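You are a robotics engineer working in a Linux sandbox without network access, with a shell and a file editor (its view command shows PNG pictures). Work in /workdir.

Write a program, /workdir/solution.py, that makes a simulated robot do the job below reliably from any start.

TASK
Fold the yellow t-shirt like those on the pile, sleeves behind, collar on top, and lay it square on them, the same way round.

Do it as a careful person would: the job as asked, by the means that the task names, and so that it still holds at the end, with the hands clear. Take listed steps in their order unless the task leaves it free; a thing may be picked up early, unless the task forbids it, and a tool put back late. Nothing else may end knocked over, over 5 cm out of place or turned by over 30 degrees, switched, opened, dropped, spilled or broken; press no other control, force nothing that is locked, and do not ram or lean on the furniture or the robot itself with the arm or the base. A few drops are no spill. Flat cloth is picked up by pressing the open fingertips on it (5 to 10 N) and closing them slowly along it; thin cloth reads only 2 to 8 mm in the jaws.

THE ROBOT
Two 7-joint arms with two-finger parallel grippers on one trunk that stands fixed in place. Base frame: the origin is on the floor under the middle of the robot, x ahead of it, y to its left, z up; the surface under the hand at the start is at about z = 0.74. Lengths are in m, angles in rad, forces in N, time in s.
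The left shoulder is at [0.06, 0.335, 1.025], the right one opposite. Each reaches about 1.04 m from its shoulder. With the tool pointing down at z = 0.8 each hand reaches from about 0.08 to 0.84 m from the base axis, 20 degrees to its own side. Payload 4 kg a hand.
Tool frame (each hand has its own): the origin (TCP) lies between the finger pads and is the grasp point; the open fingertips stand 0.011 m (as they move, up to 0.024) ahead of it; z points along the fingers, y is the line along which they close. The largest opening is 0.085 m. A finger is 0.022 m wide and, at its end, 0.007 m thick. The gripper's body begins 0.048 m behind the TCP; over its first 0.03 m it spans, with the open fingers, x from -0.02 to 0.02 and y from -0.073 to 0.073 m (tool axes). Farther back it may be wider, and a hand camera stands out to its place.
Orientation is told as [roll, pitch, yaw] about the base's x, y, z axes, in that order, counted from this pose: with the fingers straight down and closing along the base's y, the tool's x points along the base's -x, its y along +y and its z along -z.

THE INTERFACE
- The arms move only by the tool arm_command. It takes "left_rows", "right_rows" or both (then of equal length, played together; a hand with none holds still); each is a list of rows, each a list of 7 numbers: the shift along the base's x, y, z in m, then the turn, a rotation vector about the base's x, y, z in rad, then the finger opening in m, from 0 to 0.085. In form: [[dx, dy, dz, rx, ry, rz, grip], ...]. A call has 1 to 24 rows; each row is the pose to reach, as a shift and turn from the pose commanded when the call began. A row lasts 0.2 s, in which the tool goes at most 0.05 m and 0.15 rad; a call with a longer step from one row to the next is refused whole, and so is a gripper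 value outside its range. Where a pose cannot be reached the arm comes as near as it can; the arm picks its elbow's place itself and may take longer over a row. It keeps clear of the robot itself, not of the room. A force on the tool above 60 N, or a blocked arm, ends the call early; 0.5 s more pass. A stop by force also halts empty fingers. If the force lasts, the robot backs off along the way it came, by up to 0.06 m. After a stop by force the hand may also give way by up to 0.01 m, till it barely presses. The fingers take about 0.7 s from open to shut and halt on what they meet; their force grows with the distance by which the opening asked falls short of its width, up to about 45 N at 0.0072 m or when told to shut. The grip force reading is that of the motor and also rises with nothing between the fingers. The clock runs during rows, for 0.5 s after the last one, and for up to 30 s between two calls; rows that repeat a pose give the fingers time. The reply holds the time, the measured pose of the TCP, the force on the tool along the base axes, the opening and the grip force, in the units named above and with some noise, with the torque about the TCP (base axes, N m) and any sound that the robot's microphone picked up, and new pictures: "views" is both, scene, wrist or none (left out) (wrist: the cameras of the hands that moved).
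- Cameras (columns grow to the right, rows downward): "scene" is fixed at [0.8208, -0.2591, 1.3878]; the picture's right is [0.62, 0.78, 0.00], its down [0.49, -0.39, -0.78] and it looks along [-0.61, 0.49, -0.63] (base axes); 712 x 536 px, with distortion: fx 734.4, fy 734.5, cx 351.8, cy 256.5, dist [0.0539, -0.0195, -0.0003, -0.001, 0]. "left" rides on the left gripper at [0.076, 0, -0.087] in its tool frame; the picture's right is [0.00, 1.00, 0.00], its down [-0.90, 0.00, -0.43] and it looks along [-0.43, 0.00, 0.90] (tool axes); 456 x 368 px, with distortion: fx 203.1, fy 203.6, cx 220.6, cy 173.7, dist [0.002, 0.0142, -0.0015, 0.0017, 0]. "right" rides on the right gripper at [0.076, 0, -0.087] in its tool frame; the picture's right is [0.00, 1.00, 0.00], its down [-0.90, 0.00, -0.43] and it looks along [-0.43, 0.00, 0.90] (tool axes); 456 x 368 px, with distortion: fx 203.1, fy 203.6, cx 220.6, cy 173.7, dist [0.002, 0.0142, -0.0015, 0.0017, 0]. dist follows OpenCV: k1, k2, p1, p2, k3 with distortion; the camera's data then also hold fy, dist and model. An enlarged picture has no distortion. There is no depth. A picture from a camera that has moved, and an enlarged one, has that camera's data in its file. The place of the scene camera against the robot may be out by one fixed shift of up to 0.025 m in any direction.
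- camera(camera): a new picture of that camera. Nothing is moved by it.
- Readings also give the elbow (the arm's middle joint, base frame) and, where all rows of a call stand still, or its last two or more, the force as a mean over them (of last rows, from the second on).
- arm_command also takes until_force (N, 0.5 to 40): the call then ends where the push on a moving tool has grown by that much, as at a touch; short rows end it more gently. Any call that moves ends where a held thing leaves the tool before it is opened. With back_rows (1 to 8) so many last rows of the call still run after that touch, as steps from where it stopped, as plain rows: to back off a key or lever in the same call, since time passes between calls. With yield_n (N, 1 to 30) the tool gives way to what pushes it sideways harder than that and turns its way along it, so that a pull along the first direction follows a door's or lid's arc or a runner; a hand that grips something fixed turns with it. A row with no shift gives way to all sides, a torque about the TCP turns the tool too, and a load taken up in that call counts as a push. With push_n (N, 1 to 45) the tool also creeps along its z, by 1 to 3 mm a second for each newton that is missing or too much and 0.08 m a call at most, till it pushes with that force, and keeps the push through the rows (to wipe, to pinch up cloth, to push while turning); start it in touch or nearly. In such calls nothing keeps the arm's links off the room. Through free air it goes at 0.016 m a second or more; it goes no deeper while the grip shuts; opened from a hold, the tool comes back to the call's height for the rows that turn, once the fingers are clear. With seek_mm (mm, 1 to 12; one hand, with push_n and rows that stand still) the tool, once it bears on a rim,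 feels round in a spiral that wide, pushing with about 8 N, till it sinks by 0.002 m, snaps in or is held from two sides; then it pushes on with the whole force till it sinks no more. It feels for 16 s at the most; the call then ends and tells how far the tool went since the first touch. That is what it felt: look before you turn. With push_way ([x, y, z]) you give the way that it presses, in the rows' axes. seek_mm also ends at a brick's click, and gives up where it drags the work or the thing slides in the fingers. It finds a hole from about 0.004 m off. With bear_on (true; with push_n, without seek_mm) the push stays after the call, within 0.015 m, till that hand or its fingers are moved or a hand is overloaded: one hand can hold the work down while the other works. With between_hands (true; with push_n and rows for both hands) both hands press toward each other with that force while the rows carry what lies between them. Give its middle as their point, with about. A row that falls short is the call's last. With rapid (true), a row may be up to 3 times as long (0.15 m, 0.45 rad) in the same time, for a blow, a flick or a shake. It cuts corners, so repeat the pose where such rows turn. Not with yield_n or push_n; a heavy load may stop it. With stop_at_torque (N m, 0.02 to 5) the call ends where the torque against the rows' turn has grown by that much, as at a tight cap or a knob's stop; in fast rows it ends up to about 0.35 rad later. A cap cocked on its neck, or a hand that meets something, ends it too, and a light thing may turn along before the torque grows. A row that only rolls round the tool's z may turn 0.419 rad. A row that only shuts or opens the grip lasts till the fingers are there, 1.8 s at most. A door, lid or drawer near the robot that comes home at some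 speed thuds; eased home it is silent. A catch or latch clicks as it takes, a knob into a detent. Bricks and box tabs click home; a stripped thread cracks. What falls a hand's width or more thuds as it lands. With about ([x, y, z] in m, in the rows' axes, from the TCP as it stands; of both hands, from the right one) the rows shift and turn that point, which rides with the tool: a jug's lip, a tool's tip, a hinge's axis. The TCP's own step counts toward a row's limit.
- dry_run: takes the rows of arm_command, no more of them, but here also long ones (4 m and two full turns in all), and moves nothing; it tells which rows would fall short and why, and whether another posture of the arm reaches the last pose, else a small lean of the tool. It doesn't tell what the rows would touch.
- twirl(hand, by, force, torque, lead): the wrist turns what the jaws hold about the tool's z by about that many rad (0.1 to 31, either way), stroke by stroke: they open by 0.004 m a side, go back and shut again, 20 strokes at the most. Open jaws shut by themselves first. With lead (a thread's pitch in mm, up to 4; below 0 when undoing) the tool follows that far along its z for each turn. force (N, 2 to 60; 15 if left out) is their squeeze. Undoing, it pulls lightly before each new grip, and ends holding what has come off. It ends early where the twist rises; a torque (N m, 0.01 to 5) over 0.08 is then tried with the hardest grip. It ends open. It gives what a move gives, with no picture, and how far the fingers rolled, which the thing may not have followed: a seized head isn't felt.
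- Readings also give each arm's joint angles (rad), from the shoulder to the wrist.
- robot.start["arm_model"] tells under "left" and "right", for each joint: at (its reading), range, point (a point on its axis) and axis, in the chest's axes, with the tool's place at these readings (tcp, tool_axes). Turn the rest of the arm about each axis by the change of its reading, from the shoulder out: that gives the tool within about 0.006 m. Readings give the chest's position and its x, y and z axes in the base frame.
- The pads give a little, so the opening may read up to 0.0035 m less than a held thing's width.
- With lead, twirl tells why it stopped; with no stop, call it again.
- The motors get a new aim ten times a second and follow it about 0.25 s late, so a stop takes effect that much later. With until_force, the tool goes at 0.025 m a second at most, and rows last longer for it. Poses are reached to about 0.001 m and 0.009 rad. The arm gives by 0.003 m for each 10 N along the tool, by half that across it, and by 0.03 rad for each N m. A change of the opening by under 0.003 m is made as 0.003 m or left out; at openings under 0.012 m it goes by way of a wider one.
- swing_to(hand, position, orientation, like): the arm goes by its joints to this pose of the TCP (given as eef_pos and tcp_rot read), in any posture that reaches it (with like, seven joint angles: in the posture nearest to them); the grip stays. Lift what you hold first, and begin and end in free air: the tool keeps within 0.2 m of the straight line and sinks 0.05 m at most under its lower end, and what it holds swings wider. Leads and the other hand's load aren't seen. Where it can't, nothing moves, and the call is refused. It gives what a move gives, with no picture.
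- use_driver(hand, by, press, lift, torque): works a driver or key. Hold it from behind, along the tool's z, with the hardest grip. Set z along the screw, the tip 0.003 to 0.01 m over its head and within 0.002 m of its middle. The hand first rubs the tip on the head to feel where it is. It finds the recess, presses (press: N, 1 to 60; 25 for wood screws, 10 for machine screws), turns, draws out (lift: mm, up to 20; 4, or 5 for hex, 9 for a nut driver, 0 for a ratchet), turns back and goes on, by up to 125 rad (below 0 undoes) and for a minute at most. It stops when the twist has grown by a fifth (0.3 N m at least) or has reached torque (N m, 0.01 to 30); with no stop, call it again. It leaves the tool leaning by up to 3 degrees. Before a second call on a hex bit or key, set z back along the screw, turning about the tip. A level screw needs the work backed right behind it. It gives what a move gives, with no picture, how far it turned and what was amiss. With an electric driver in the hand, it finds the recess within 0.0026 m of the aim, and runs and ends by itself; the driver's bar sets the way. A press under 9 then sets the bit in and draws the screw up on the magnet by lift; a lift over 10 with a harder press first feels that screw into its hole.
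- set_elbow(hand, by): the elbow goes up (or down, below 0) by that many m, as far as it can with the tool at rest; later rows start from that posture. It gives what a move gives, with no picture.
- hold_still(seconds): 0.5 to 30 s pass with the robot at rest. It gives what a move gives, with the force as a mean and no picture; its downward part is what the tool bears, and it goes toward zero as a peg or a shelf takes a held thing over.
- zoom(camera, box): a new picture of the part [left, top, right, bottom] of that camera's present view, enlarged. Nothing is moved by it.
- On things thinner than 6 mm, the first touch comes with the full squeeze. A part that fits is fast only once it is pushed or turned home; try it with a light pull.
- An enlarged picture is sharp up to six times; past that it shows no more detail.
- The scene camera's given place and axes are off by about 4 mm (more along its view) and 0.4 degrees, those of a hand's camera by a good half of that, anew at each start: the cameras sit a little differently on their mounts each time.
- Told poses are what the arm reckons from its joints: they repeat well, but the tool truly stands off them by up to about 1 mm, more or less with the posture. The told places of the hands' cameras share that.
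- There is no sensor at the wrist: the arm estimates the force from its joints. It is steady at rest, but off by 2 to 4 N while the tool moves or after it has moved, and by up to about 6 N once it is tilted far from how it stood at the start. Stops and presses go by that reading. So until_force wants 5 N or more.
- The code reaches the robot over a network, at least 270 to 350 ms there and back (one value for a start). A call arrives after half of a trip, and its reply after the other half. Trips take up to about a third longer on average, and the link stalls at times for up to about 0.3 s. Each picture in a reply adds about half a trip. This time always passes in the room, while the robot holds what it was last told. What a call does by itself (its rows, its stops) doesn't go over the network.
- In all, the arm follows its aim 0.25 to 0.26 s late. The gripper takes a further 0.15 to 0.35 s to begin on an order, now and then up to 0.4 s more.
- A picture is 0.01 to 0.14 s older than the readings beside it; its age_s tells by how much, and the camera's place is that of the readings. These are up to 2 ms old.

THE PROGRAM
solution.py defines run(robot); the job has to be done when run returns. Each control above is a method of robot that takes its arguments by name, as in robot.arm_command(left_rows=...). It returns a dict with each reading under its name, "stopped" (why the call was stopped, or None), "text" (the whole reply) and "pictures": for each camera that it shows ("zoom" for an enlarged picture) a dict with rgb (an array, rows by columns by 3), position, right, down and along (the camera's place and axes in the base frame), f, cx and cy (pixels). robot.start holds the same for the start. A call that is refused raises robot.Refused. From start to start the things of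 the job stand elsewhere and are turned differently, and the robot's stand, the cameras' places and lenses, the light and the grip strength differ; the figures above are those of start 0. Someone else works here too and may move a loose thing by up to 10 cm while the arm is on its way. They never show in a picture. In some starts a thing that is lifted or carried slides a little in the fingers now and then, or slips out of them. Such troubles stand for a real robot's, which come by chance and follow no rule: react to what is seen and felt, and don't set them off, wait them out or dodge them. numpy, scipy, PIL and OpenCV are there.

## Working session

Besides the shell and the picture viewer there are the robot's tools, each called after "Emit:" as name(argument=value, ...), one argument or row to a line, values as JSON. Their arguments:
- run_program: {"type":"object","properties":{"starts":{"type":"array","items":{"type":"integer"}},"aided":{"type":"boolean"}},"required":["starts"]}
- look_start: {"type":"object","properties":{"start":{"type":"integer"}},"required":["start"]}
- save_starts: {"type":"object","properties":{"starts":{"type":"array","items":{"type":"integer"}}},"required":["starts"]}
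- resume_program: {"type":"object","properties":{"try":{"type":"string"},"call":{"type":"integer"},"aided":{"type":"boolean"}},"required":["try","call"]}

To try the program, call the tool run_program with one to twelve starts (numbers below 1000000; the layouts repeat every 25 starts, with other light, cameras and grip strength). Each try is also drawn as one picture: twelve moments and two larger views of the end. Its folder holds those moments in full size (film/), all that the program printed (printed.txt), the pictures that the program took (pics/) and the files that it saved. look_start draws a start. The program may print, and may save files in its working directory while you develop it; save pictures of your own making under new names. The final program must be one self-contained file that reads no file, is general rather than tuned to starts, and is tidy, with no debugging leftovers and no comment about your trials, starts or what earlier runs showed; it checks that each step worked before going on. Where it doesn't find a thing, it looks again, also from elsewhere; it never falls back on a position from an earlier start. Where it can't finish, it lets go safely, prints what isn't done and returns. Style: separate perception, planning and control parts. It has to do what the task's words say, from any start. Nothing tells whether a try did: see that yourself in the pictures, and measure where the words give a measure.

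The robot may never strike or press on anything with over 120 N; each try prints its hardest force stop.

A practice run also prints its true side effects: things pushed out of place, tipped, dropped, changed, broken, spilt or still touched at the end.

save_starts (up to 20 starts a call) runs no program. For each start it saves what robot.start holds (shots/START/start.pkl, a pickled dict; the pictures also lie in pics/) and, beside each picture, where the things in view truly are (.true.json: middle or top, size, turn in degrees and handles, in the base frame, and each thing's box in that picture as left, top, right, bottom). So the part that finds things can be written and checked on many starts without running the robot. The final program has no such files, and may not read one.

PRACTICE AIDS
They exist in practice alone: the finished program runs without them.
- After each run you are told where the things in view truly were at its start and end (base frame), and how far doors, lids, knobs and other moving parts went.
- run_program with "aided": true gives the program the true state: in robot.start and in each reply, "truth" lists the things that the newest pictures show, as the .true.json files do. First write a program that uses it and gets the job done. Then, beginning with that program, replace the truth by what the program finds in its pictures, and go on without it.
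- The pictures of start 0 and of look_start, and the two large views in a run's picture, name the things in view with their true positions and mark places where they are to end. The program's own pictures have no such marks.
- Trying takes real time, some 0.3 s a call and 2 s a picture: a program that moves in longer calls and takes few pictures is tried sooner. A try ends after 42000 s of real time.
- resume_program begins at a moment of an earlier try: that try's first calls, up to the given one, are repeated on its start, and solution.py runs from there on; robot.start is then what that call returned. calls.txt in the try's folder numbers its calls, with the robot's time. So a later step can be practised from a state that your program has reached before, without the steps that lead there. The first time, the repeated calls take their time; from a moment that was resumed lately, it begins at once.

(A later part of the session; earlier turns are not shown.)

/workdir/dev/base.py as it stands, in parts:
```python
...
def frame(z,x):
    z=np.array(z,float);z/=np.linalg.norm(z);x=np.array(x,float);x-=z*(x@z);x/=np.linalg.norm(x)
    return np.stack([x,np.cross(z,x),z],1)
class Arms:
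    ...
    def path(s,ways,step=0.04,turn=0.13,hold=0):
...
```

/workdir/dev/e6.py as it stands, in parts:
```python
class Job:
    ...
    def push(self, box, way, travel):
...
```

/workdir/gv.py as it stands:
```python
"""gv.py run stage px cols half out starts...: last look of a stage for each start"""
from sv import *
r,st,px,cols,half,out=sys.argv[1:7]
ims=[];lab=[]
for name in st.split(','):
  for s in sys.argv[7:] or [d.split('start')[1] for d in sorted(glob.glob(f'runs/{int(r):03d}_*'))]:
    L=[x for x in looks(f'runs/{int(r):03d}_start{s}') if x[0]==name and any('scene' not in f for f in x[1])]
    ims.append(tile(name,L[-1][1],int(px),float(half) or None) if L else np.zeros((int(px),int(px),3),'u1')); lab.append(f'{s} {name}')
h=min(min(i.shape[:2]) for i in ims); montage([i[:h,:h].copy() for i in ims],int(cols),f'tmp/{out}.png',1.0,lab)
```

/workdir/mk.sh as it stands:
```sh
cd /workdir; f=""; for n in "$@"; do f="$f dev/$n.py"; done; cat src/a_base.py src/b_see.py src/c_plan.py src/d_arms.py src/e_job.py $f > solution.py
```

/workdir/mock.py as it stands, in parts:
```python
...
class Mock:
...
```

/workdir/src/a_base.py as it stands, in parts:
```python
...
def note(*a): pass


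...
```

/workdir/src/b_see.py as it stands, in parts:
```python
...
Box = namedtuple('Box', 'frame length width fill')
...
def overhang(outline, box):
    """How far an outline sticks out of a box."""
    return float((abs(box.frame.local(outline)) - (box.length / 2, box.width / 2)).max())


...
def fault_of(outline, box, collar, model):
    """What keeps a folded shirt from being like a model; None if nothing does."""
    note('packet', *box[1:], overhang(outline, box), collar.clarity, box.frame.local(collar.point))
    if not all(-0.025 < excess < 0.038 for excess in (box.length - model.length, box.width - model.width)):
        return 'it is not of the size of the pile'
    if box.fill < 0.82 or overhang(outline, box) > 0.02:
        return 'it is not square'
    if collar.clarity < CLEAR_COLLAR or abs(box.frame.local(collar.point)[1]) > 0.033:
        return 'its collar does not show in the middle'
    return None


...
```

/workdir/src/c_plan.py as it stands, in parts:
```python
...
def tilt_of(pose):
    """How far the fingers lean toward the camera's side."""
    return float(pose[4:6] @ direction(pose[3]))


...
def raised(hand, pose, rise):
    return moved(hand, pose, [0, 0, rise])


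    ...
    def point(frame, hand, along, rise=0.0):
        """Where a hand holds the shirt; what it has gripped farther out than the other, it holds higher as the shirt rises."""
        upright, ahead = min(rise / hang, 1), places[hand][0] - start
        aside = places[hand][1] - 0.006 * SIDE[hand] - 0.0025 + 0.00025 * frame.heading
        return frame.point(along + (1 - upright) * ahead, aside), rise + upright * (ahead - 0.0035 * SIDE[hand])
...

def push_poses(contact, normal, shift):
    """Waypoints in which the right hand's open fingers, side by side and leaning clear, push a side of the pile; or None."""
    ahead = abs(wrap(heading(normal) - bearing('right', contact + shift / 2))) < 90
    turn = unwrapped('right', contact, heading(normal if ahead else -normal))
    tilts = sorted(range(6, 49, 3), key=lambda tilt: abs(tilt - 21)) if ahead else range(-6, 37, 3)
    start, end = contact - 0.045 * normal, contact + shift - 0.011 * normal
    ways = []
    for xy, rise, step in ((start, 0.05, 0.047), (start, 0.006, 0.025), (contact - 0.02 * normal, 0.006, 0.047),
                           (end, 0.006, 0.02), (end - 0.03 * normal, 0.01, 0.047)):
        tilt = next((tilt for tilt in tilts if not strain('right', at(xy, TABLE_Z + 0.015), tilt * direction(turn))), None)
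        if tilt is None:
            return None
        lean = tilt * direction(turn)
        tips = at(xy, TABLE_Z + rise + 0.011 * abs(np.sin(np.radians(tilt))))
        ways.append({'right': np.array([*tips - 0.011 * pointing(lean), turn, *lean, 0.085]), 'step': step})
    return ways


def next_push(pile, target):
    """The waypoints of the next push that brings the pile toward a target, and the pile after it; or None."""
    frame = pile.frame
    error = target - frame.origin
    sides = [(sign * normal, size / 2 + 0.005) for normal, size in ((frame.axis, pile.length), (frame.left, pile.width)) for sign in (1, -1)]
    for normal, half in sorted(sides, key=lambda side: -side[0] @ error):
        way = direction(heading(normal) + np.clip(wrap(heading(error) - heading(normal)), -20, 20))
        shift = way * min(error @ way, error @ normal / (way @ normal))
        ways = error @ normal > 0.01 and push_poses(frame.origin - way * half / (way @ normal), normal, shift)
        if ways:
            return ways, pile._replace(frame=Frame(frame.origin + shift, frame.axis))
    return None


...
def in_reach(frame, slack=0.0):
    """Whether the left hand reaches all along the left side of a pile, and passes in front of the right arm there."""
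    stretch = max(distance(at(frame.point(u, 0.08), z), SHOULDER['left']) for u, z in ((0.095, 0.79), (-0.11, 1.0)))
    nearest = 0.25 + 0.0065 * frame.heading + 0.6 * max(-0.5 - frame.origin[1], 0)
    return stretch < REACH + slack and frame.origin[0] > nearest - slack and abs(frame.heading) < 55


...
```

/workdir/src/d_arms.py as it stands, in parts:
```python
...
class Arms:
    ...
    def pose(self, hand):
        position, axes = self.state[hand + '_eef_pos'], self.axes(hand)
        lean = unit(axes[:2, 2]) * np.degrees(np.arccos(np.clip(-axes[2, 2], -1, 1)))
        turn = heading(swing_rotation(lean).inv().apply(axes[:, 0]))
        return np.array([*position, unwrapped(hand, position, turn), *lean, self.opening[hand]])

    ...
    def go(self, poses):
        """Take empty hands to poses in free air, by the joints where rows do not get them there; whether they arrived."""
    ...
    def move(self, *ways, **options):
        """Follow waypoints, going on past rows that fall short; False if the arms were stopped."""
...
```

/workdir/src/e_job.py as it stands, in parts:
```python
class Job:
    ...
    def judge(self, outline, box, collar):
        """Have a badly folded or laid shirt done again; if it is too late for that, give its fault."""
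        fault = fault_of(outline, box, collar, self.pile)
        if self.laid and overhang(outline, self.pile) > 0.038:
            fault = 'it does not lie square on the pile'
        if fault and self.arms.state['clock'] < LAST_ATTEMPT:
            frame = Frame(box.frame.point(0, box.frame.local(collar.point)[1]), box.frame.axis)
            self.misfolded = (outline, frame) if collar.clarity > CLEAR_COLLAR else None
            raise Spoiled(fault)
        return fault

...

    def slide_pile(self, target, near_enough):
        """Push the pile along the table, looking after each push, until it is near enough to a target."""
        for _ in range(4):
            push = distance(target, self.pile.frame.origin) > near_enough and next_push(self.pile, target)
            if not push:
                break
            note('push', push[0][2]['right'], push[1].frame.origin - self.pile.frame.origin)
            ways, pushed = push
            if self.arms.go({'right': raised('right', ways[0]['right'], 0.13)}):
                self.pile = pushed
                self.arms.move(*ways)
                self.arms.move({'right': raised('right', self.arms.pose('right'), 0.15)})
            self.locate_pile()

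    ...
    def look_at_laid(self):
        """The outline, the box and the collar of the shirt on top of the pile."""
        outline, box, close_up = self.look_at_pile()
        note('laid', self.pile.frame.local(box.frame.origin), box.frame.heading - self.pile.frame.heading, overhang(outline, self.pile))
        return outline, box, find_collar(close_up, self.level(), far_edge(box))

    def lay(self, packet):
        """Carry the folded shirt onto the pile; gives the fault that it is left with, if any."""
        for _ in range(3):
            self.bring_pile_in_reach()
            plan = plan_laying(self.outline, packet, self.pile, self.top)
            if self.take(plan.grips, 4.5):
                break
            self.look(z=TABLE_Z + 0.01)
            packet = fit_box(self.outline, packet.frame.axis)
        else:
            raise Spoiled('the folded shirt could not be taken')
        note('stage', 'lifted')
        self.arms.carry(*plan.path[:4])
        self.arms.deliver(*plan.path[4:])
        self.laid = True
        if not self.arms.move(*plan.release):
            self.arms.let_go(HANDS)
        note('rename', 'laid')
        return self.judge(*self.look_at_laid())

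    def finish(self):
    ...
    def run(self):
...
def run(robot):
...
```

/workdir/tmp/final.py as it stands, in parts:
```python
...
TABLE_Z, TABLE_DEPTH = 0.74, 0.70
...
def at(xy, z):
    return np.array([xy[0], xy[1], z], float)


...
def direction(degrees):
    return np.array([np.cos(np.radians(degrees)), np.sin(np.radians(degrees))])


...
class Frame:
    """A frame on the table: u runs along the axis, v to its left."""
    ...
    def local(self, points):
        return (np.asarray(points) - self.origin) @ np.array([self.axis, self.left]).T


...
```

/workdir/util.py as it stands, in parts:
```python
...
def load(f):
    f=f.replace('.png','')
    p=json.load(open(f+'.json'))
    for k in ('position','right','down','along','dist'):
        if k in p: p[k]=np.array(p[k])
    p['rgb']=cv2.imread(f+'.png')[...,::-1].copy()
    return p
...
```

```bash
cd /workdir && ls runs/028_start1023 runs/028_start1023/film | head -40; cat lp.py; cat lt.py; python lp.py 27
```

```text
runs/028_start1023:
calls.pkl
calls.txt
film
film.png
log.txt
pics
printed.txt
solution.py

runs/028_start1023/film:
00_0s.png
01_29s.png
02_58s.png
03_92s.png
04_119s.png
05_157s.png
06_203s.png
07_258s.png
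08_330s.png
09_415s.png
10_514s.png
11_631s.png
"""hands against packet and pile"""
import glob,pickle,sys,numpy as np,solution as S
from scipy.spatial.transform import Rotation as R
def tips(st,h):
    A=R.from_euler('xyz',st[h+'_tcp_rot']).as_matrix()@np.diag([-1.,1,-1]); return np.array(st[h+'_eef_pos'])+.02*A[:,2]
m=lambda x:np.round(np.array(x)*1000).astype(int).tolist()
def quad(C,F):
    L=F.local(np.array(C)[:,:2]); return np.array([L[np.argmax(L@w)] for w in ((-1,1),(-1,-1),(1,1),(1,-1))])
rows=[]
for r in sys.argv[1:]:
  for d in sorted(glob.glob(f'runs/{int(r):03d}_*')):
    calls=pickle.load(open(d+'/calls.pkl','rb')); P=None
    k=[i for i,c in enumerate(calls) if c[4]=='lifted' and c[0]=='arm_command']
    if not k: continue
    for c in calls[:k[0]]:
        ps=[t for t in c[2].get('truth') or [] if t['name'].startswith('folded')]
        if ps and c[0]=='camera': P=max(ps,key=lambda t:t['centre'][2])
        s=[t for t in c[2].get('truth') or [] if t['name']=='yellow t-shirt']
        if s and c[4]=='folded' and c[0]=='camera': T=s[0]
        if s and c[4]=='lifted': H=s[0]
    F=S.Frame(P['centre'][:2],S.direction(P['yaw']+90))
    q=quad(T['corners'],S.Frame((0,0),(1,0))); G=S.Frame((q[0]+q[1])/2,-S.across(q[0]-q[1]))
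    A=[i for i in range(k[0]) if calls[i][0]=='arm_command']
    j=max(b for a,b in zip(A,A[1:]) if calls[a][2]['left_opening']>.03>calls[b][2]['left_opening'])
    pin=np.array([G.local(tips(calls[j][2],h)[:2]) for h in S.HANDS])
    h=S.unit(pin[0]-pin[1]); pred=-pin.mean(0)@h
    last=[i for i in k if calls[i][2]['left_opening']<.015][-1]
    dn=np.array([F.local(tips(calls[last][2],h)[:2]) for h in S.HANDS])
    E=next(s for c in calls[last:] if c[4]=='laid' for s in c[2].get('truth') or [] if s['name']=='yellow t-shirt')
    e=quad(E['corners'],F); hm=np.mean([tips(calls[A[-1]][2],h) for h in S.HANDS],0)
    print(d[-3:],'h%3.0f'%F.heading,'pinch',m(pin),'pred',m(pred),'hang',m(np.array(H['centre'])-hm),'down',m(dn),'near',m(e[:2].mean(0)),'rel',m(e[:2].mean(0)[1]-dn.mean(0)[1]),'far',m(e[2:].mean(0)),'rel',m(e[2:].mean(0)[1]-dn.mean(0)[1]),'skew',m(e[0,0]-e[1,0]))
"""laid shirt against the pile, from the truth"""
import glob,pickle,sys,re,numpy as np,solution as S
for r in sys.argv[1:]:
  for d in sorted(glob.glob(f'runs/{int(r):03d}_*')):
    calls=pickle.load(open(d+'/calls.pkl','rb')); P=None; done=set()
    for c in calls:
        if c[0]!='camera': continue
        T=c[2].get('truth') or []
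        ps=[t for t in T if t['name'].startswith('folded')]
        if ps and c[4]=='pile': P=max(ps,key=lambda t:t['centre'][2])
        s=[t for t in T if t['name']=='yellow t-shirt']
        if c[4]=='laid' and s and P and c[4] not in done:
            done.add(c[4]); s=s[0]
            F=S.Frame(P['centre'][:2],S.direction(P['yaw']+90))
            L=lambda p:(F.local(np.array(p)[...,:2])*1000).round().astype(int).tolist()
            C=sorted(L(s['corners']),key=lambda p:np.arctan2(p[1],p[0]))
            print(d[-3:],'h%3.0f'%F.heading,'z%.3f'%P['centre'][2],'mid',L(s['centre']),'corners',C,'neck',L(s['neck']),'own',L(s['own_corners']),'top %.0f'%(1000*(s['top_z']-.781)),'open',s['lies_open'])
901 h  3 pinch [[194, 74], [203, -60]] pred 7 hang [-10, 18, -90] down [[74, 62], [77, -72]] near [-102, 16] rel 21 far [107, 3] rel 8 skew 20
902 h-12 pinch [[213, 63], [195, -74]] pred -21 hang [-18, 8, -86] down [[83, 67], [68, -76]] near [-103, -9] rel -4 far [99, -4] rel 1 skew -2
904 h-23 pinch [[195, 69], [196, -53]] pred -7 hang [-26, -6, -72] down [[58, 65], [61, -67]] near [-119, 3] rel 4 far [90, 13] rel 14 skew 14
905 h -5 pinch [[204, 56], [200, -77]] pred 3 hang [-29, 6, -78] down [[75, 64], [77, -76]] near [-117, 1] rel 8 far [101, -4] rel 2 skew -2
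907 h 16 pinch [[198, 58], [198, -59]] pred 2 hang [-11, 4, -90] down [[76, 57], [75, -62]] near [-106, 6] rel 9 far [109, -10] rel -7 skew 6
912 h  3 pinch [[194, 67], [195, -66]] pred 1 hang [-21, 6, -71] down [[61, 63], [58, -81]] near [-107, 4] rel 12 far [98, 10] rel 19 skew 9
913 h 32 pinch [[200, 48], [189, -78]] pred -2 hang [-8, 3, -90] down [[72, 53], [66, -76]] near [-115, -19] rel -8 far [110, -16] rel -5 skew 3
916 h-19 pinch [[196, 65], [190, -56]] pred -14 hang [-21, 12, -73] down [[68, 57], [63, -73]] near [-101, 17] rel 25 far [120, 2] rel 10 skew 13
918 h 30 pinch [[196, 71], [197, -66]] pred -1 hang [-9, 4, -91] down [[75, 60], [66, -85]] near [-114, -6] rel 6 far [98, -27] rel -15 skew 26
919 h 32 pinch [[194, 66], [190, -72]] pred -3 hang [-12, 7, -76] down [[68, 63], [63, -82]] near [-92, 11] rel 20 far [114, -6] rel 3 skew 10
922 h  7 pinch [[196, 63], [196, -56]] pred -3 hang [-14, 2, -77] down [[67, 64], [62, -66]] near [-97, 17] rel 18 far [105, 9] rel 10 skew 7
```

View /workdir/runs/028_start1023/film/11_631s.png

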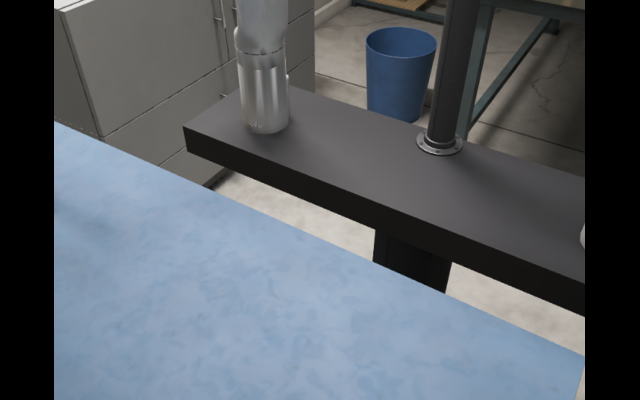

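```bash
cd /workdir && python - <<'EOF'
import json
t=json.load(open('shots/0/pics/000_scene.true.json'))
for x in t['things']: print({k:v for k,v in x.items() if k not in('box',)})
EOF
python gv.py 28 patted 400 4 0.17 b
```

```text
{'name': 'yellow t-shirt', 'centre': [0.563, 0.125, 0.775], 'corners': [[0.463, 0.193, 0.744], [0.537, 0.014, 0.751], [0.649, 0.035, 0.741], [0.606, 0.207, 0.747]], 'top_z': 0.871, 'own_corners': [[0.49, 0.157, 0.742], [0.569, 0.148, 0.742], [0.546, 0.025, 0.741], [0.532, 0.213, 0.743]], 'lies_open': 0.18, 'neck': [0.633, 0.045, 0.742]}
{'name': 'folded yellow t-shirt', 'centre': [0.506, -0.404, 0.771], 'size': [0.215, 0.244, 0.021], 'yaw': -67.0, 'tilt': 0, 'foot_top_z': [0.761, 0.781]}
{'name': 'folded yellow t-shirt', 'centre': [0.514, -0.395, 0.75], 'size': [0.215, 0.244, 0.021], 'yaw': -69.0, 'tilt': 0, 'foot_top_z': [0.738, 0.762]}
```

View /workdir/tmp/b.png

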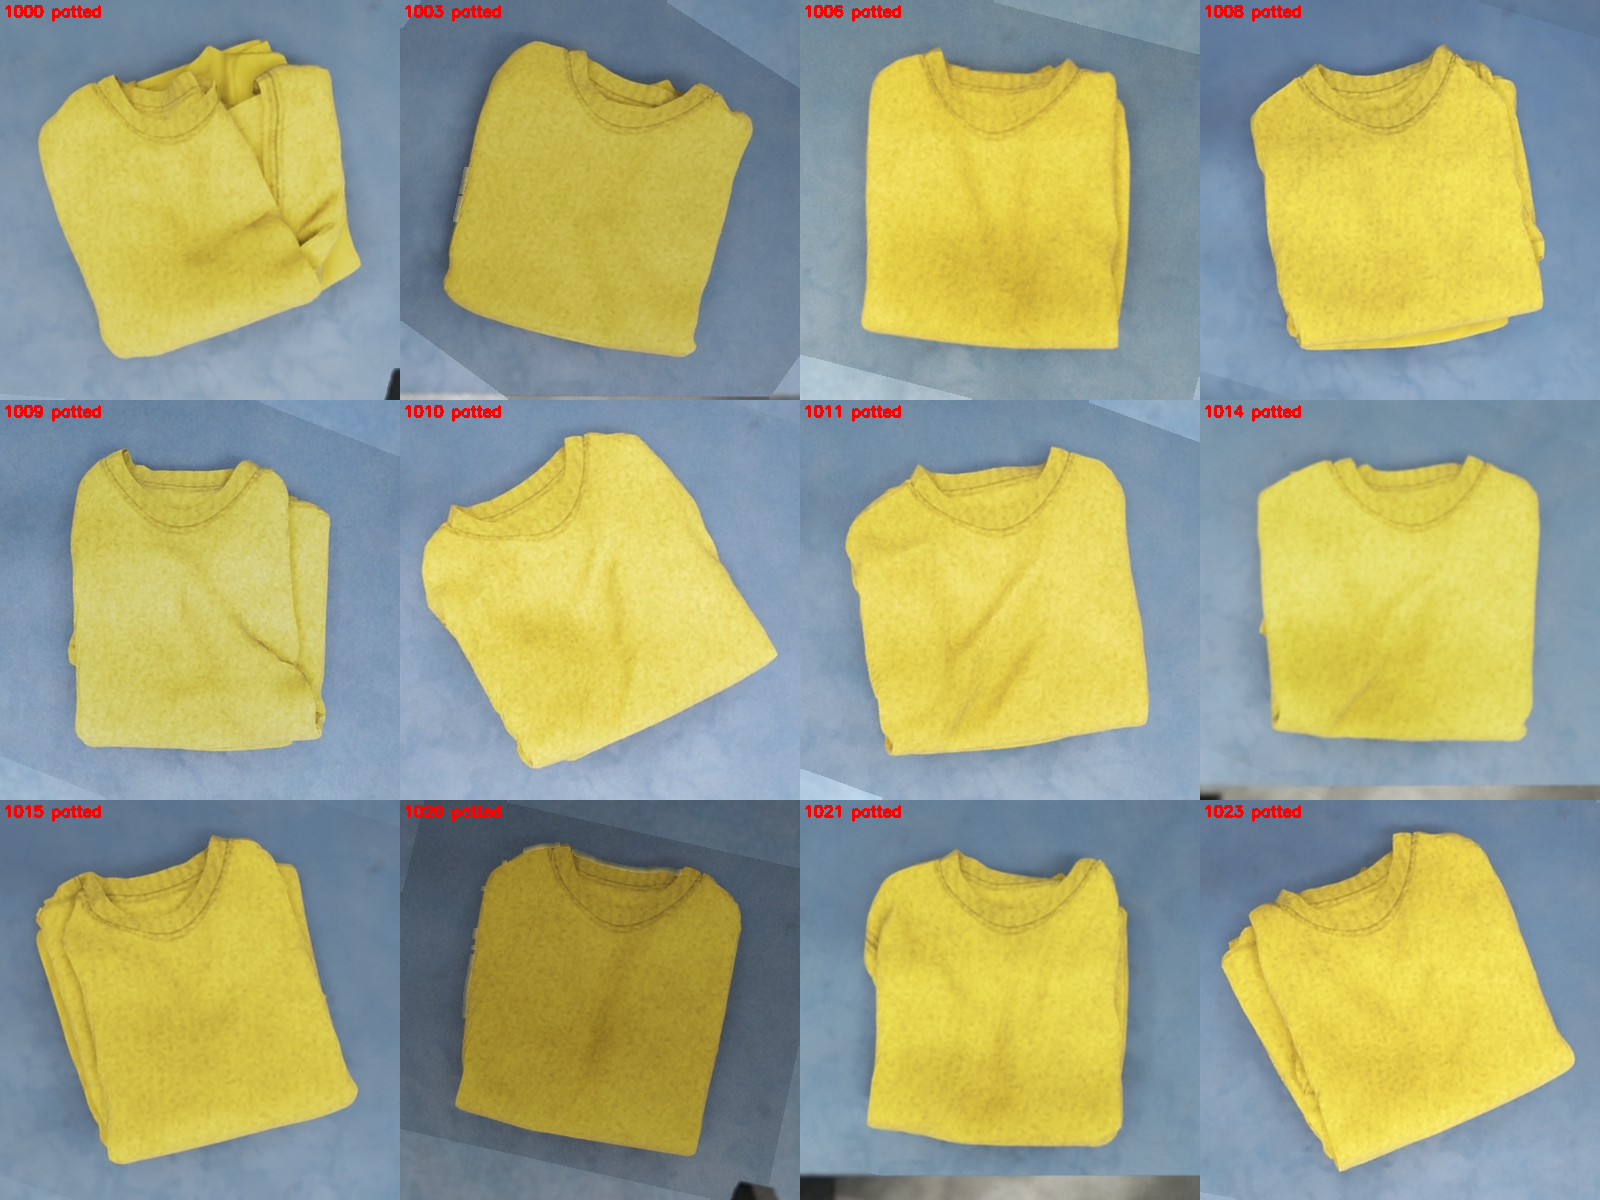

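```bash
cd /workdir && python - <<'EOF'
def sub(f,a,b):
    t=open(f).read(); assert t.count(a)==1,(f,a,t.count(a)); open(f,'w').write(t.replace(a,b))
b,c,d,e='src/b_see.py','src/c_plan.py','src/d_arms.py','src/e_job.py'
sub(b,"box.fill < 0.82","box.fill < 0.85")
sub(c,'''def push_poses(contact, normal, shift):
    """Waypoints in which the right hand's open fingers, side by side and leaning clear, push a side of the pile; or None."""''',
'''def push_poses(contact, normal, shift, z=TABLE_Z, wished=21):
    """Waypoints in which the right hand's open fingers, side by side, push a side of something at height z; or None."""''')
sub(c,"tilts = sorted(range(6, 49, 3), key=lambda tilt: abs(tilt - 21)) if ahead","tilts = sorted(range(6, 49, 3), key=lambda tilt: abs(tilt - wished)) if ahead")
sub(c,"at(xy, TABLE_Z + 0.015), tilt * direction(turn))","at(xy, z + 0.015), tilt * direction(turn))")
sub(c,"tips = at(xy, TABLE_Z + rise + 0.011","tips = at(xy, z + rise + 0.011")
sub(c,'''def next_push(pile, target):''','''def squaring_push(outline, pile, top):
    """Waypoints that push in the side of a laid shirt which hangs well over the pile's edge; or None."""
    u, v = pile.frame.local(outline).T
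    side = np.sign(v[np.argmax(abs(v))])
    excess = side * v - pile.width / 2
    note('excess', v.max() - pile.width / 2, -v.min() - pile.width / 2)
    if not 0.016 < excess.max() < 0.06:
        return None
    contact = pile.frame.point(np.clip(u[excess > excess.max() - 0.008].mean(), -0.045, 0.045), side * abs(v).max())
    normal = -side * pile.frame.left
    return push_poses(contact, normal, (excess.max() - 0.005) * normal, top - 0.012, 6)


def next_push(pile, target):''')
sub(e,'''    def slide_pile(self, target, near_enough):''','''    def push(self, ways):
        """Push with the right hand along some waypoints; False if it did not get to their start."""
        if not self.arms.go({'right': raised('right', ways[0]['right'], 0.13)}):
            return False
        self.arms.move(*ways)
        self.arms.move({'right': raised('right', self.arms.pose('right'), 0.15)})
        return True

    def slide_pile(self, target, near_enough):''')
sub(e,'''            if self.arms.go({'right': raised('right', ways[0]['right'], 0.13)}):
                self.pile = pushed
                self.arms.move(*ways)
                self.arms.move({'right': raised('right', self.arms.pose('right'), 0.15)})
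''','''            if self.push(ways):
                self.pile = pushed
''')
sub(e,'''        return self.judge(*self.look_at_laid())
''','''        return self.judge(*self.square_up())

    def square_up(self):
        """Push in the sides of the laid shirt where they hang over; gives the last look at it."""
        sight = self.look_at_laid()
        for _ in range(2):
            ways = squaring_push(sight[0], self.pile, self.top)
            if not ways or not self.push(ways):
                break
            note('rename', 'nudged')
            sight = self.look_at_laid()
        return sight
''')
sub(e,"overhang(outline, self.pile) > 0.038","overhang(outline, self.pile) > 0.034")
EOF
sed -i 's/if stage in(.folded.,.swept.,.pile.,.pushed.): return/if stage in("folded","swept","pile","pushed"): return/' mock.py
sh mk.sh ids plain rec && time python mock.py 0 1 2 4 5 7 12 13 16 17 18 19 22 24 2>&1 | tail -40
```

```text
fl -0.002 0.001; fl -0.000 0.003; packet 0.23 0.208 0.972 0.001 3.0 [0.042, -0.002]; laid [-0.002, -0.001] 0.0 0.005; packet 0.232 0.211 0.972 0.002 3.0 [0.042, 0.0]; laid [-0.002, -0.001] 0.0 0.005; packet 0.232 0.211 0.972 0.002 3.0 [0.042, 0.0];  clock 197.7
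fl -0.002 0.003; fl -0.000 0.002; packet 0.228 0.206 0.984 0.002 3.0 [0.042, -0.001]; laid [-0.002, 0.001] 0.0 0.004; packet 0.232 0.212 0.976 0.001 3.0 [0.045, -0.001]; laid [-0.0, -0.0] 0.0 0.001; packet 0.231 0.211 0.97 0.002 3.0 [0.041, -0.001];  clock 268.3
fl -0.002 0.003; fl -0.001 0.002; packet 0.228 0.206 0.971 0.002 3.0 [0.043, -0.004]; laid [-0.002, -0.0] 0.0 0.004; packet 0.232 0.211 0.965 0.002 3.0 [0.044, -0.001]; laid [0.0, 0.001] 0.0 0.003; packet 0.232 0.211 0.963 0.002 3.0 [0.043, -0.002];  clock 240.5
fl -0.001 0.002; fl -0.000 0.003; packet 0.23 0.209 0.978 0.001 3.0 [0.043, -0.001]; laid [-0.001, 0.0] 0.0 0.003; packet 0.232 0.212 0.969 0.002 3.0 [0.043, -0.001]; laid [-0.001, 0.0] 0.0 0.003; packet 0.232 0.212 0.969 0.002 3.0 [0.043, -0.001];  clock 199.0
fl -0.002 0.003; fl -0.001 0.004; packet 0.228 0.208 0.976 0.002 3.0 [0.043, -0.002]; laid [-0.002, -0.001] 0.0 0.003; packet 0.231 0.212 0.974 0.001 3.0 [0.044, -0.001]; laid [-0.002, -0.001] 0.0 0.003; packet 0.231 0.212 0.974 0.001 3.0 [0.044, -0.001];  clock 195.2
fl -0.002 0.003; fl -0.000 0.002; packet 0.23 0.206 0.989 0.0 3.0 [0.042, -0.004]; laid [-0.001, 0.001] 0.0 0.003; packet 0.231 0.211 0.971 0.002 3.0 [0.043, -0.001]; laid [-0.0, -0.0] 0.0 0.003; packet 0.232 0.212 0.969 0.002 3.0 [0.043, -0.0];  clock 265.8
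fl -0.001 0.002; fl -0.002 0.002; packet 0.228 0.205 0.973 0.002 3.0 [0.043, -0.001]; laid [-0.002, 0.0] -0.0 0.003; packet 0.231 0.213 0.969 0.002 3.0 [0.042, -0.001]; laid [0.0, 0.0] -0.0 0.002; packet 0.231 0.211 0.968 0.002 3.0 [0.043, -0.001];  clock 219.1
fl -0.002 0.003; fl -0.000 0.002; packet 0.228 0.208 0.979 0.002 3.0 [0.043, -0.002]; laid [-0.002, 0.001] 0.0 0.003; packet 0.232 0.211 0.971 0.001 3.0 [0.043, 0.001]; laid [0.0, -0.0] 0.0 0.002; packet 0.231 0.213 0.972 0.002 3.0 [0.042, -0.0];  clock 245.1
fl -0.001 0.001; fl 0.000 0.003; packet 0.229 0.208 0.977 0.002 3.0 [0.042, -0.002]; laid [-0.001, -0.001] 0.0 0.004; packet 0.231 0.212 0.967 0.002 3.0 [0.044, -0.001]; laid [-0.0, -0.0] 0.0 0.003; packet 0.232 0.212 0.966 0.002 3.0 [0.044, -0.002];  clock 260.8
fl -0.003 0.002; fl -0.001 0.002; packet 0.228 0.208 0.979 0.002 3.0 [0.042, -0.001]; laid [-0.002, 0.0] 0.0 0.003; packet 0.231 0.211 0.97 0.001 3.0 [0.042, -0.001]; laid [-0.002, 0.0] 0.0 0.003; packet 0.231 0.211 0.97 0.001 3.0 [0.042, -0.001];  clock 199.2
fl -0.001 0.003; fl 0.001 0.005; packet 0.23 0.207 0.968 0.002 3.0 [0.043, -0.0]; laid [-0.0, 0.0] 0.0 0.002; packet 0.232 0.211 0.971 0.002 3.0 [0.042, 0.0]; laid [-0.001, -0.0] 0.0 0.002; packet 0.232 0.211 0.97 0.002 3.0 [0.043, -0.0];  clock 233.9
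fl -0.002 0.003; fl -0.001 0.002; packet 0.228 0.208 0.979 0.002 3.0 [0.042, -0.001]; laid [-0.001, 0.001] 0.0 0.003; packet 0.231 0.212 0.968 0.002 3.0 [0.043, 0.0]; laid [0.0, 0.001] 0.0 0.002; packet 0.231 0.212 0.968 0.002 3.0 [0.043, -0.0];  clock 226.5
fl -0.001 0.002; fl 0.000 0.002; packet 0.228 0.206 0.976 0.002 3.0 [0.042, -0.001]; laid [-0.002, -0.0] 0.0 0.004; packet 0.232 0.211 0.97 0.001 3.0 [0.044, -0.001]; laid [0.0, -0.0] 0.0 0.002; packet 0.23 0.211 0.973 0.001 3.0 [0.043, 0.0];  clock 237.4
fl -0.004 0.002; fl -0.002 0.004; packet 0.228 0.206 0.98 0.002 3.0 [0.042, -0.001]; laid [0.0, -0.001] 0.0 0.001; packet 0.232 0.21 0.985 0.002 3.0 [0.042, 0.0]; laid [0.0, 0.0] 0.0 0.002; packet 0.23 0.21 0.984 0.002 3.0 [0.042, -0.001];  clock 220.9
real	1m49.309s
user	1m44.441s
sys	0m6.440s
```

```bash
cd /workdir && cat > tmp/t_nudge.py <<'EOF'
import sys; sys.path.insert(0,'/workdir')
import numpy as np, solution as S, mock, os
for x,y,h in ((.39,-.535,5),(.51,-.395,21),(.68,-.14,-7),(.40,-.56,-10),(.5,-.5,30),(.55,-.45,-30),(.62,-.35,0),(.45,-.52,29),(.33,-.6,-15)):
    F=S.Frame((x,y),S.direction(h)); P=S.Box(F,.222,.201,.9); out=[]
    for side in (1,-1):
        t=np.linspace(-1,1,50); o=np.array([F.point(.11*a,side*.125) for a in t]+[F.point(.11*a,-side*.1) for a in t])
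        w=S.squaring_push(o,P,.783)
        out.append(None if not w else (np.round(F.local(w[3]['right'][:2]),3).tolist(),round(w[3]['right'][2],3),round(w[3]['right'][3]),round(S.tilt_of(w[3]['right']))))
    print((x,y,h),S.in_reach(F,.015),out)
os.chdir('/workdir/tmp')
sq=S.squaring_push
S.squaring_push=lambda o,p,t: sq(o+0.02*p.frame.left,p,t)
m=mock.Mock(0); S.run(m); print(m.st['clock'])
EOF
python tmp/t_nudge.py
```

```text
(0.39, -0.535, 5) True [([0.0, 0.118], np.float64(0.789), -85, 6), ([-0.0, -0.118], np.float64(0.789), -85, -6)]
(0.51, -0.395, 21) True [([-0.0, 0.118], np.float64(0.789), -69, 6), ([-0.0, -0.118], np.float64(0.789), -69, -6)]
(0.68, -0.14, -7) True [([-0.0, 0.115], np.float64(0.789), 83, 6), ([0.0, -0.118], np.float64(0.789), 83, 6)]
(0.4, -0.56, -10) True [([0.0, 0.118], np.float64(0.789), -100, 6), ([-0.0, -0.118], np.float64(0.789), -100, -6)]
(0.5, -0.5, 30) True [([-0.0, 0.118], np.float64(0.789), -60, 6), ([-0.0, -0.118], np.float64(0.789), -60, -6)]
(0.55, -0.45, -30) False [([-0.0, 0.118], np.float64(0.789), 60, -6), ([0.0, -0.118], np.float64(0.789), 60, 6)]
(0.62, -0.35, 0) True [([0.0, 0.118], np.float64(0.789), 90, -6), ([0.0, -0.118], np.float64(0.789), -90, -6)]
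(0.45, -0.52, 29) True [([-0.0, 0.118], np.float64(0.789), -61, 6), ([0.0, -0.118], np.float64(0.789), -61, -6)]
(0.33, -0.6, -15) True [([-0.0, 0.118], np.float64(0.789), -105, 6), ([-0.0, -0.118], np.float64(0.789), -105, -6)]
fl -0.002 0.001; fl -0.000 0.003; packet 0.23 0.208 0.972 0.001 3.0 [0.042, -0.002]; laid [-0.002, -0.001] 0.0 0.005; laid [-0.002, -0.001] 0.0 0.005; laid [-0.002, -0.001] 0.0 0.005; packet 0.232 0.211 0.972 0.002 3.0 [0.042, 0.0]; laid [-0.002, -0.001] 0.0 0.005; packet 0.232 0.211 0.972 0.002 3.0 [0.043, -0.0]; 217.3
```

```bash
cd /workdir && sh mk.sh plain rec && python -c "import solution" && cp -r src old/src_029
```

```text
(no output)
```

Emit:
run_program(
  starts=[1101,1102,1104,1105,1107,1112,1113,1116,1117,1118,1119,1122],
)

```text
start 1101: the program ran to its end; ended at 347 s after 151 calls; force stops 0; side effects: none; picture: runs/029_start1101/film.png
truly, at the start (base frame, m): yellow t-shirt middle [0.523, -0.071, 0.775], its own corners (two of the hem, then the upper outer ends) [[0.444, -0.078, 0.742], [0.517, -0.047, 0.742], [0.556, -0.166, 0.741], [0.453, -0.009, 0.743]], the middle of its top edge [0.624, -0.107, 0.742], 18% lying open; folded yellow t-shirt middle [0.516, -0.701, 0.771], turned -86.0 degrees; folded yellow t-shirt middle [0.527, -0.694, 0.75], turned -89.0 degrees
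truly, at the end (base frame, m): yellow t-shirt middle [0.501, -0.685, 0.794], its own corners (two of the hem, then the upper outer ends) [[0.619, -0.652, 0.791], [0.601, -0.719, 0.792], [0.484, -0.755, 0.798], [0.498, -0.615, 0.791]], the middle of its top edge [0.618, -0.69, 0.783], 28% lying open; folded yellow t-shirt middle [0.505, -0.685, 0.771], turned -89.0 degrees
fl -0.007 0.001; fl -0.014 0.000; packet 0.23 0.205 0.935 0.005 2.329 [0.061, -0.001]; laid [0.004, 0.004] -2.0 0.016; packet 0.226 0.211 0.912 0.009 2.547 [0.067, -0.004]; laid [-0.0, 0.0] 0.0 0.011; packet 0.226 0.212 0.905 0.009 2.662 [0.065, -0.004];

start 1102: the program ran to its end; ended at 367 s after 173 calls; force stops 0; side effects: none; picture: runs/029_start1102/film.png
truly, at the start (base frame, m): yellow t-shirt middle [0.474, -0.135, 0.775], its own corners (two of the hem, then the upper outer ends) [[0.395, -0.122, 0.742], [0.474, -0.11, 0.742], [0.482, -0.235, 0.741], [0.422, -0.057, 0.743]], the middle of its top edge [0.562, -0.195, 0.742], 18% lying open
truly, at the end (base frame, m): yellow t-shirt middle [0.408, -0.59, 0.793], its own corners (two of the hem, then the upper outer ends) [[0.516, -0.576, 0.788], [0.484, -0.671, 0.791], [0.358, -0.694, 0.796], [0.428, -0.587, 0.797]], the middle of its top edge [0.528, -0.631, 0.783], 30% lying open; folded yellow t-shirt middle [0.417, -0.598, 0.771], turned -107.0 degrees
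fl -0.008 0.001; fl -0.014 0.004; empty left; packet 0.226 0.211 0.913 0.009 2.387 [0.044, -0.002]; laid [-0.0, 0.006] 2.0 0.021; laid [0.0, 0.006] 2.0 0.02; laid [-0.001, 0.006] 1.0 0.019; packet 0.242 0.222 0.888 0.008 2.738 [0.067, 0.005]; laid [-0.0, -0.0] -0.0 0.016; packet 0.244 0.222 0.885 0.008 2.708 [0.066, 0.004];

start 1104: the program ran to its end; ended at 338 s after 152 calls; force stops 0; side effects: none; picture: runs/029_start1104/film.png
truly, at the start (base frame, m): yellow t-shirt middle [0.603, 0.136, 0.775], its own corners (two of the hem, then the upper outer ends) [[0.526, 0.153, 0.742], [0.604, 0.16, 0.742], [0.606, 0.035, 0.741], [0.555, 0.216, 0.743]], the middle of its top edge [0.688, 0.072, 0.742], 18% lying open
truly, at the end (base frame, m): yellow t-shirt middle [0.657, -0.435, 0.794], its own corners (two of the hem, then the upper outer ends) [[0.792, -0.432, 0.788], [0.728, -0.506, 0.795], [0.634, -0.522, 0.79], [0.644, -0.432, 0.786]], the middle of its top edge [0.782, -0.471, 0.783], 29% lying open
fl -0.009 0.001; fl -0.007 -0.001; packet 0.232 0.208 0.925 0.009 2.58 [0.05, 0.003]; laid [-0.002, -0.004] -1.0 0.013; packet 0.24 0.216 0.896 0.009 2.182 [0.065, 0.006]; laid [-0.0, -0.0] 1.0 0.016; packet 0.241 0.217 0.9 0.008 2.447 [0.063, 0.004];

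start 1105: the program ran to its end; ended at 847 s after 366 calls; force stops 0; side effects: none; picture: runs/029_start1105/film.png
truly, at the start (base frame, m): yellow t-shirt middle [0.567, 0.45, 0.775], its own corners (two of the hem, then the upper outer ends) [[0.488, 0.458, 0.742], [0.565, 0.474, 0.742], [0.581, 0.35, 0.741], [0.51, 0.524, 0.743]], the middle of its top edge [0.659, 0.395, 0.742], 18% lying open; folded yellow t-shirt middle [0.679, -0.139, 0.771], turned -95.0 degrees; folded yellow t-shirt middle [0.688, -0.141, 0.75], turned -98.0 degrees
truly, at the end (base frame, m): yellow t-shirt middle [0.642, -0.096, 0.782], its own corners (two of the hem, then the upper outer ends) [[0.615, 0.102, 0.75], [0.703, 0.004, 0.772], [0.668, -0.239, 0.777], [0.623, -0.043, 0.789]], the middle of its top edge [0.784, -0.157, 0.783], 39% lying open
fl -0.012 0.001; fl 0.003 0.057; fl -0.009 0.012; packet 0.225 0.212 0.87 0.013 2.12 [0.048, 0.01]; laid [-0.004, -0.001] -6.0 0.022; laid [-0.004, -0.001] -6.0 0.022; laid [-0.004, -0.001] -6.0 0.022; packet 0.226 0.231 0.839 0.017 1.795 [0.067, 0.018]; Attempt 1 failed: it is not square.
fl -0.003 0.001; fl -0.008 0.027; packet 0.225 0.213 0.888 0.009 2.552 [0.043, -0.003]; laid [-0.032, 0.035] -34.0 0.119; packet 0.328 0.235 0.691 0.023 1.088 [0.087, 0.027]; laid [-0.033, 0.034] -35.0 0.118; packet 0.329 0.234 0.691 0.023 1.086 [0.086, 0.028]; Not done: the folded shirt does not lie neatly on the pile, as it does not lie square on the pile.

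start 1107: the program ran to its end; ended at 373 s after 164 calls; force stops 0; side effects: none; picture: runs/029_start1107/film.png
truly, at the start (base frame, m): yellow t-shirt middle [0.398, -0.117, 0.775], its own corners (two of the hem, then the upper outer ends) [[0.327, -0.08, 0.742], [0.405, -0.094, 0.742], [0.373, -0.215, 0.741], [0.373, -0.026, 0.743]], the middle of its top edge [0.462, -0.202, 0.742], 18% lying open
truly, at the end (base frame, m): yellow t-shirt middle [0.519, -0.646, 0.794], its own corners (two of the hem, then the upper outer ends) [[0.632, -0.584, 0.787], [0.629, -0.729, 0.777], [0.507, -0.74, 0.792], [0.467, -0.61, 0.789]], the middle of its top edge [0.639, -0.625, 0.781], 28% lying open; folded yellow t-shirt middle [0.52, -0.644, 0.771], turned -79.0 degrees
fl -0.004 0.002; fl 0.002 0.012; packet 0.233 0.223 0.908 0.008 2.371 [0.045, 0.004]; laid [0.007, -0.006] -1.0 0.022; laid [0.007, -0.005] 0.0 0.02; laid [0.007, -0.005] 0.0 0.019; packet 0.231 0.227 0.908 0.006 2.456 [0.065, -0.003]; laid [0.0, 0.0] 0.0 0.015; packet 0.23 0.226 0.902 0.005 2.533 [0.062, -0.002];

start 1112: the program ran to its end; ended at 774 s after 336 calls; force stops 0; side effects: none; picture: runs/029_start1112/film.png
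truly, at the start (base frame, m): yellow t-shirt middle [0.608, -0.041, 0.775], its own corners (two of the hem, then the upper outer ends) [[0.529, -0.025, 0.742], [0.608, -0.017, 0.742], [0.611, -0.142, 0.741], [0.558, 0.039, 0.743]], the middle of its top edge [0.693, -0.105, 0.742], 18% lying open
truly, at the end (base frame, m): yellow t-shirt middle [0.667, -0.564, 0.794], its own corners (two of the hem, then the upper outer ends) [[0.758, -0.541, 0.789], [0.75, -0.662, 0.79], [0.665, -0.673, 0.788], [0.615, -0.465, 0.792]], the middle of its top edge [0.794, -0.588, 0.779], 30% lying open
fl -0.014 0.001; fl -0.011 0.003; packet 0.231 0.204 0.914 0.01 2.196 [0.055, -0.0]; laid [-0.001, 0.007] -8.0 0.037; laid [-0.0, 0.006] -7.0 0.034; laid [-0.0, 0.006] -7.0 0.034; packet 0.235 0.213 0.825 0.013 2.366 [0.072, 0.026]; Attempt 1 failed: it is not square.
fl 0.002 0.022; empty left; fl -0.005 0.005; packet 0.232 0.234 0.899 0.006 2.438 [0.056, 0.003]; laid [0.005, -0.003] 1.0 0.024; laid [0.004, -0.002] 2.0 0.024; laid [0.005, -0.002] 1.0 0.024; packet 0.232 0.233 0.867 0.014 2.478 [0.07, -0.009]; laid [0.0, 0.0] 0.0 0.019; packet 0.233 0.232 0.864 0.014 2.421 [0.069, -0.006];

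start 1113: the program ran to its end; ended at 685 s after 322 calls; force stops 0; side effects: none; picture: runs/029_start1113/film.png
truly, at the start (base frame, m): yellow t-shirt middle [0.473, -0.043, 0.775], its own corners (two of the hem, then the upper outer ends) [[0.393, -0.048, 0.742], [0.467, -0.019, 0.742], [0.503, -0.139, 0.741], [0.404, 0.021, 0.743]], the middle of its top edge [0.572, -0.082, 0.742], 18% lying open
truly, at the end (base frame, m): yellow t-shirt middle [0.795, -0.073, 0.758], its own corners (two of the hem, then the upper outer ends) [[0.742, 0.139, 0.748], [0.806, 0.119, 0.746], [0.74, -0.133, 0.741], [0.734, -0.174, 0.747]], the middle of its top edge [0.802, -0.118, 0.781], 28% lying open
fl -0.001 0.004; fl -0.010 -0.001; empty left; packet 0.218 0.209 0.818 0.02 2.329 [0.037, 0.021]; Attempt 1 failed: it is not square.
fl -0.006 0.002; fl -0.015 -0.002; packet 0.228 0.197 0.927 0.006 2.326 [0.065, 0.003]; laid [0.006, 0.003] -5.0 0.02; packet 0.233 0.213 0.876 0.015 0.946 [0.07, -0.004]; Attempt 2 failed: its collar does not show in the middle.
Attempt 3 failed: the shirt does not lie flat.
Not done: the shirt is not spread out, as the tries are used up.

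start 1116: the program ran to its end; ended at 386 s after 175 calls; force stops 0; side effects: none; picture: runs/029_start1116/film.png
truly, at the start (base frame, m): yellow t-shirt middle [0.562, -0.183, 0.775], its own corners (two of the hem, then the upper outer ends) [[0.482, -0.187, 0.742], [0.556, -0.159, 0.742], [0.59, -0.28, 0.741], [0.494, -0.118, 0.743]], the middle of its top edge [0.66, -0.223, 0.742], 18% lying open
truly, at the end (base frame, m): yellow t-shirt middle [0.651, -0.65, 0.794], its own corners (two of the hem, then the upper outer ends) [[0.767, -0.638, 0.791], [0.735, -0.749, 0.788], [0.627, -0.742, 0.792], [0.662, -0.581, 0.8]], the middle of its top edge [0.769, -0.682, 0.782], 28% lying open
fl -0.004 0.004; fl -0.002 0.004; packet 0.226 0.207 0.915 0.008 2.871 [0.066, -0.003]; laid [0.0, 0.009] 1.0 0.021; laid [0.0, 0.009] 1.0 0.02; laid [-0.0, 0.009] 1.0 0.02; packet 0.229 0.215 0.895 0.01 2.65 [0.067, 0.005]; laid [-0.0, 0.0] 0.0 0.01; packet 0.231 0.211 0.9 0.008 2.415 [0.064, 0.005];

start 1117: the program ran to its end; ended at 318 s after 144 calls; force stops 0; side effects: none; picture: runs/029_start1117/film.png
truly, at the start (base frame, m): yellow t-shirt middle [0.479, 0.072, 0.775], its own corners (two of the hem, then the upper outer ends) [[0.406, 0.104, 0.742], [0.484, 0.095, 0.742], [0.46, -0.028, 0.741], [0.447, 0.16, 0.743]], the middle of its top edge [0.548, -0.009, 0.742], 18% lying open
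truly, at the end (base frame, m): yellow t-shirt middle [0.566, -0.517, 0.794], its own corners (two of the hem, then the upper outer ends) [[0.65, -0.416, 0.786], [0.676, -0.513, 0.793], [0.575, -0.586, 0.794], [0.511, -0.484, 0.792]], the middle of its top edge [0.67, -0.458, 0.783], 28% lying open; folded yellow t-shirt middle [0.572, -0.511, 0.771], turned -61.0 degrees
fl -0.008 0.002; fl -0.004 0.002; packet 0.23 0.209 0.935 0.005 2.781 [0.066, 0.004]; laid [0.003, -0.003] 2.0 0.013; packet 0.226 0.213 0.893 0.012 2.427 [0.065, 0.004]; laid [0.002, -0.002] 2.0 0.014; packet 0.227 0.213 0.892 0.012 2.448 [0.063, 0.003];

start 1118: the program ran to its end; ended at 360 s after 165 calls; force stops 0; side effects: none; picture: runs/029_start1118/film.png
truly, at the start (base frame, m): yellow t-shirt middle [0.621, -0.224, 0.775], its own corners (two of the hem, then the upper outer ends) [[0.541, -0.227, 0.742], [0.616, -0.2, 0.742], [0.648, -0.321, 0.741], [0.554, -0.158, 0.743]], the middle of its top edge [0.719, -0.266, 0.742], 18% lying open; folded yellow t-shirt middle [0.622, -0.69, 0.771], turned -62.0 degrees; folded yellow t-shirt middle [0.629, -0.681, 0.75], turned -65.0 degrees
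truly, at the end (base frame, m): yellow t-shirt middle [0.599, -0.68, 0.794], its own corners (two of the hem, then the upper outer ends) [[0.689, -0.579, 0.791], [0.708, -0.695, 0.799], [0.612, -0.757, 0.798], [0.51, -0.607, 0.79]], the middle of its top edge [0.708, -0.641, 0.787], 29% lying open
fl -0.001 0.019; fl -0.003 0.007; packet 0.228 0.218 0.901 0.006 2.551 [0.047, 0.0]; laid [0.002, 0.001] 3.0 0.019; laid [0.002, 0.001] 3.0 0.019; laid [0.003, 0.001] 1.0 0.018; packet 0.231 0.234 0.878 0.01 2.53 [0.059, -0.01]; laid [-0.0, -0.0] 0.0 0.016; packet 0.232 0.231 0.876 0.012 2.572 [0.061, -0.011];

start 1119: the program ran to its end; ended at 714 s after 311 calls; force stops 0; side effects: none; picture: runs/029_start1119/film.png
truly, at the start (base frame, m): yellow t-shirt middle [0.544, -0.084, 0.775], its own corners (two of the hem, then the upper outer ends) [[0.464, -0.08, 0.742], [0.541, -0.06, 0.742], [0.562, -0.183, 0.741], [0.483, -0.012, 0.743]], the middle of its top edge [0.638, -0.134, 0.742], 18% lying open
truly, at the end (base frame, m): yellow t-shirt middle [0.536, -0.698, 0.793], its own corners (two of the hem, then the upper outer ends) [[0.6, -0.586, 0.791], [0.639, -0.712, 0.794], [0.551, -0.753, 0.792], [0.505, -0.635, 0.8]], the middle of its top edge [0.651, -0.649, 0.78], 29% lying open
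fl 0.002 0.013; fl 0.002 0.007; packet 0.233 0.228 0.919 0.011 2.495 [0.068, -0.008]; laid [0.001, 0.002] -1.0 0.029; laid [0.002, 0.001] -1.0 0.026; laid [0.002, 0.001] -1.0 0.023; packet 0.24 0.249 0.892 0.008 2.632 [0.07, 0.006]; Attempt 1 failed: it is not of the size of the pile.
fl -0.005 0.002; fl -0.004 0.003; packet 0.23 0.213 0.912 0.007 2.785 [0.065, 0.006]; laid [0.005, -0.012] 3.0 0.028; laid [0.005, -0.012] 3.0 0.026; laid [0.005, -0.012] 3.0 0.026; packet 0.238 0.222 0.916 0.008 2.677 [0.066, -0.004]; laid [0.0, -0.0] 0.0 0.013; packet 0.239 0.223 0.917 0.007 2.618 [0.066, -0.003];

start 1122: the program ran to its end; ended at 373 s after 165 calls; force stops 0; side effects: none; picture: runs/029_start1122/film.png
truly, at the start (base frame, m): yellow t-shirt middle [0.598, -0.093, 0.775], its own corners (two of the hem, then the upper outer ends) [[0.518, -0.085, 0.742], [0.596, -0.069, 0.742], [0.61, -0.194, 0.741], [0.541, -0.019, 0.743]], the middle of its top edge [0.688, -0.149, 0.742], 18% lying open
truly, at the end (base frame, m): yellow t-shirt middle [0.617, -0.544, 0.793], its own corners (two of the hem, then the upper outer ends) [[0.748, -0.496, 0.79], [0.733, -0.603, 0.79], [0.606, -0.612, 0.79], [0.593, -0.547, 0.789]], the middle of its top edge [0.742, -0.531, 0.786], 30% lying open
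fl -0.002 0.001; fl -0.004 0.003; packet 0.233 0.22 0.944 0.003 2.457 [0.045, 0.007]; laid [0.002, 0.004] 2.0 0.021; laid [0.002, 0.003] 2.0 0.02; laid [0.002, 0.003] 2.0 0.019; packet 0.234 0.231 0.891 0.01 2.538 [0.058, 0.013]; laid [0.0, 0.0] 0.0 0.018; packet 0.234 0.23 0.896 0.01 2.524 [0.058, 0.014];
```

```bash
cd /workdir && python gv.py 29 patted 400 4 0.17 b; ls runs | tail -13
```

```text
028_start1023
029_start1101
029_start1102
029_start1104
029_start1105
029_start1107
029_start1112
029_start1113
029_start1116
029_start1117
029_start1118
029_start1119
029_start1122
```

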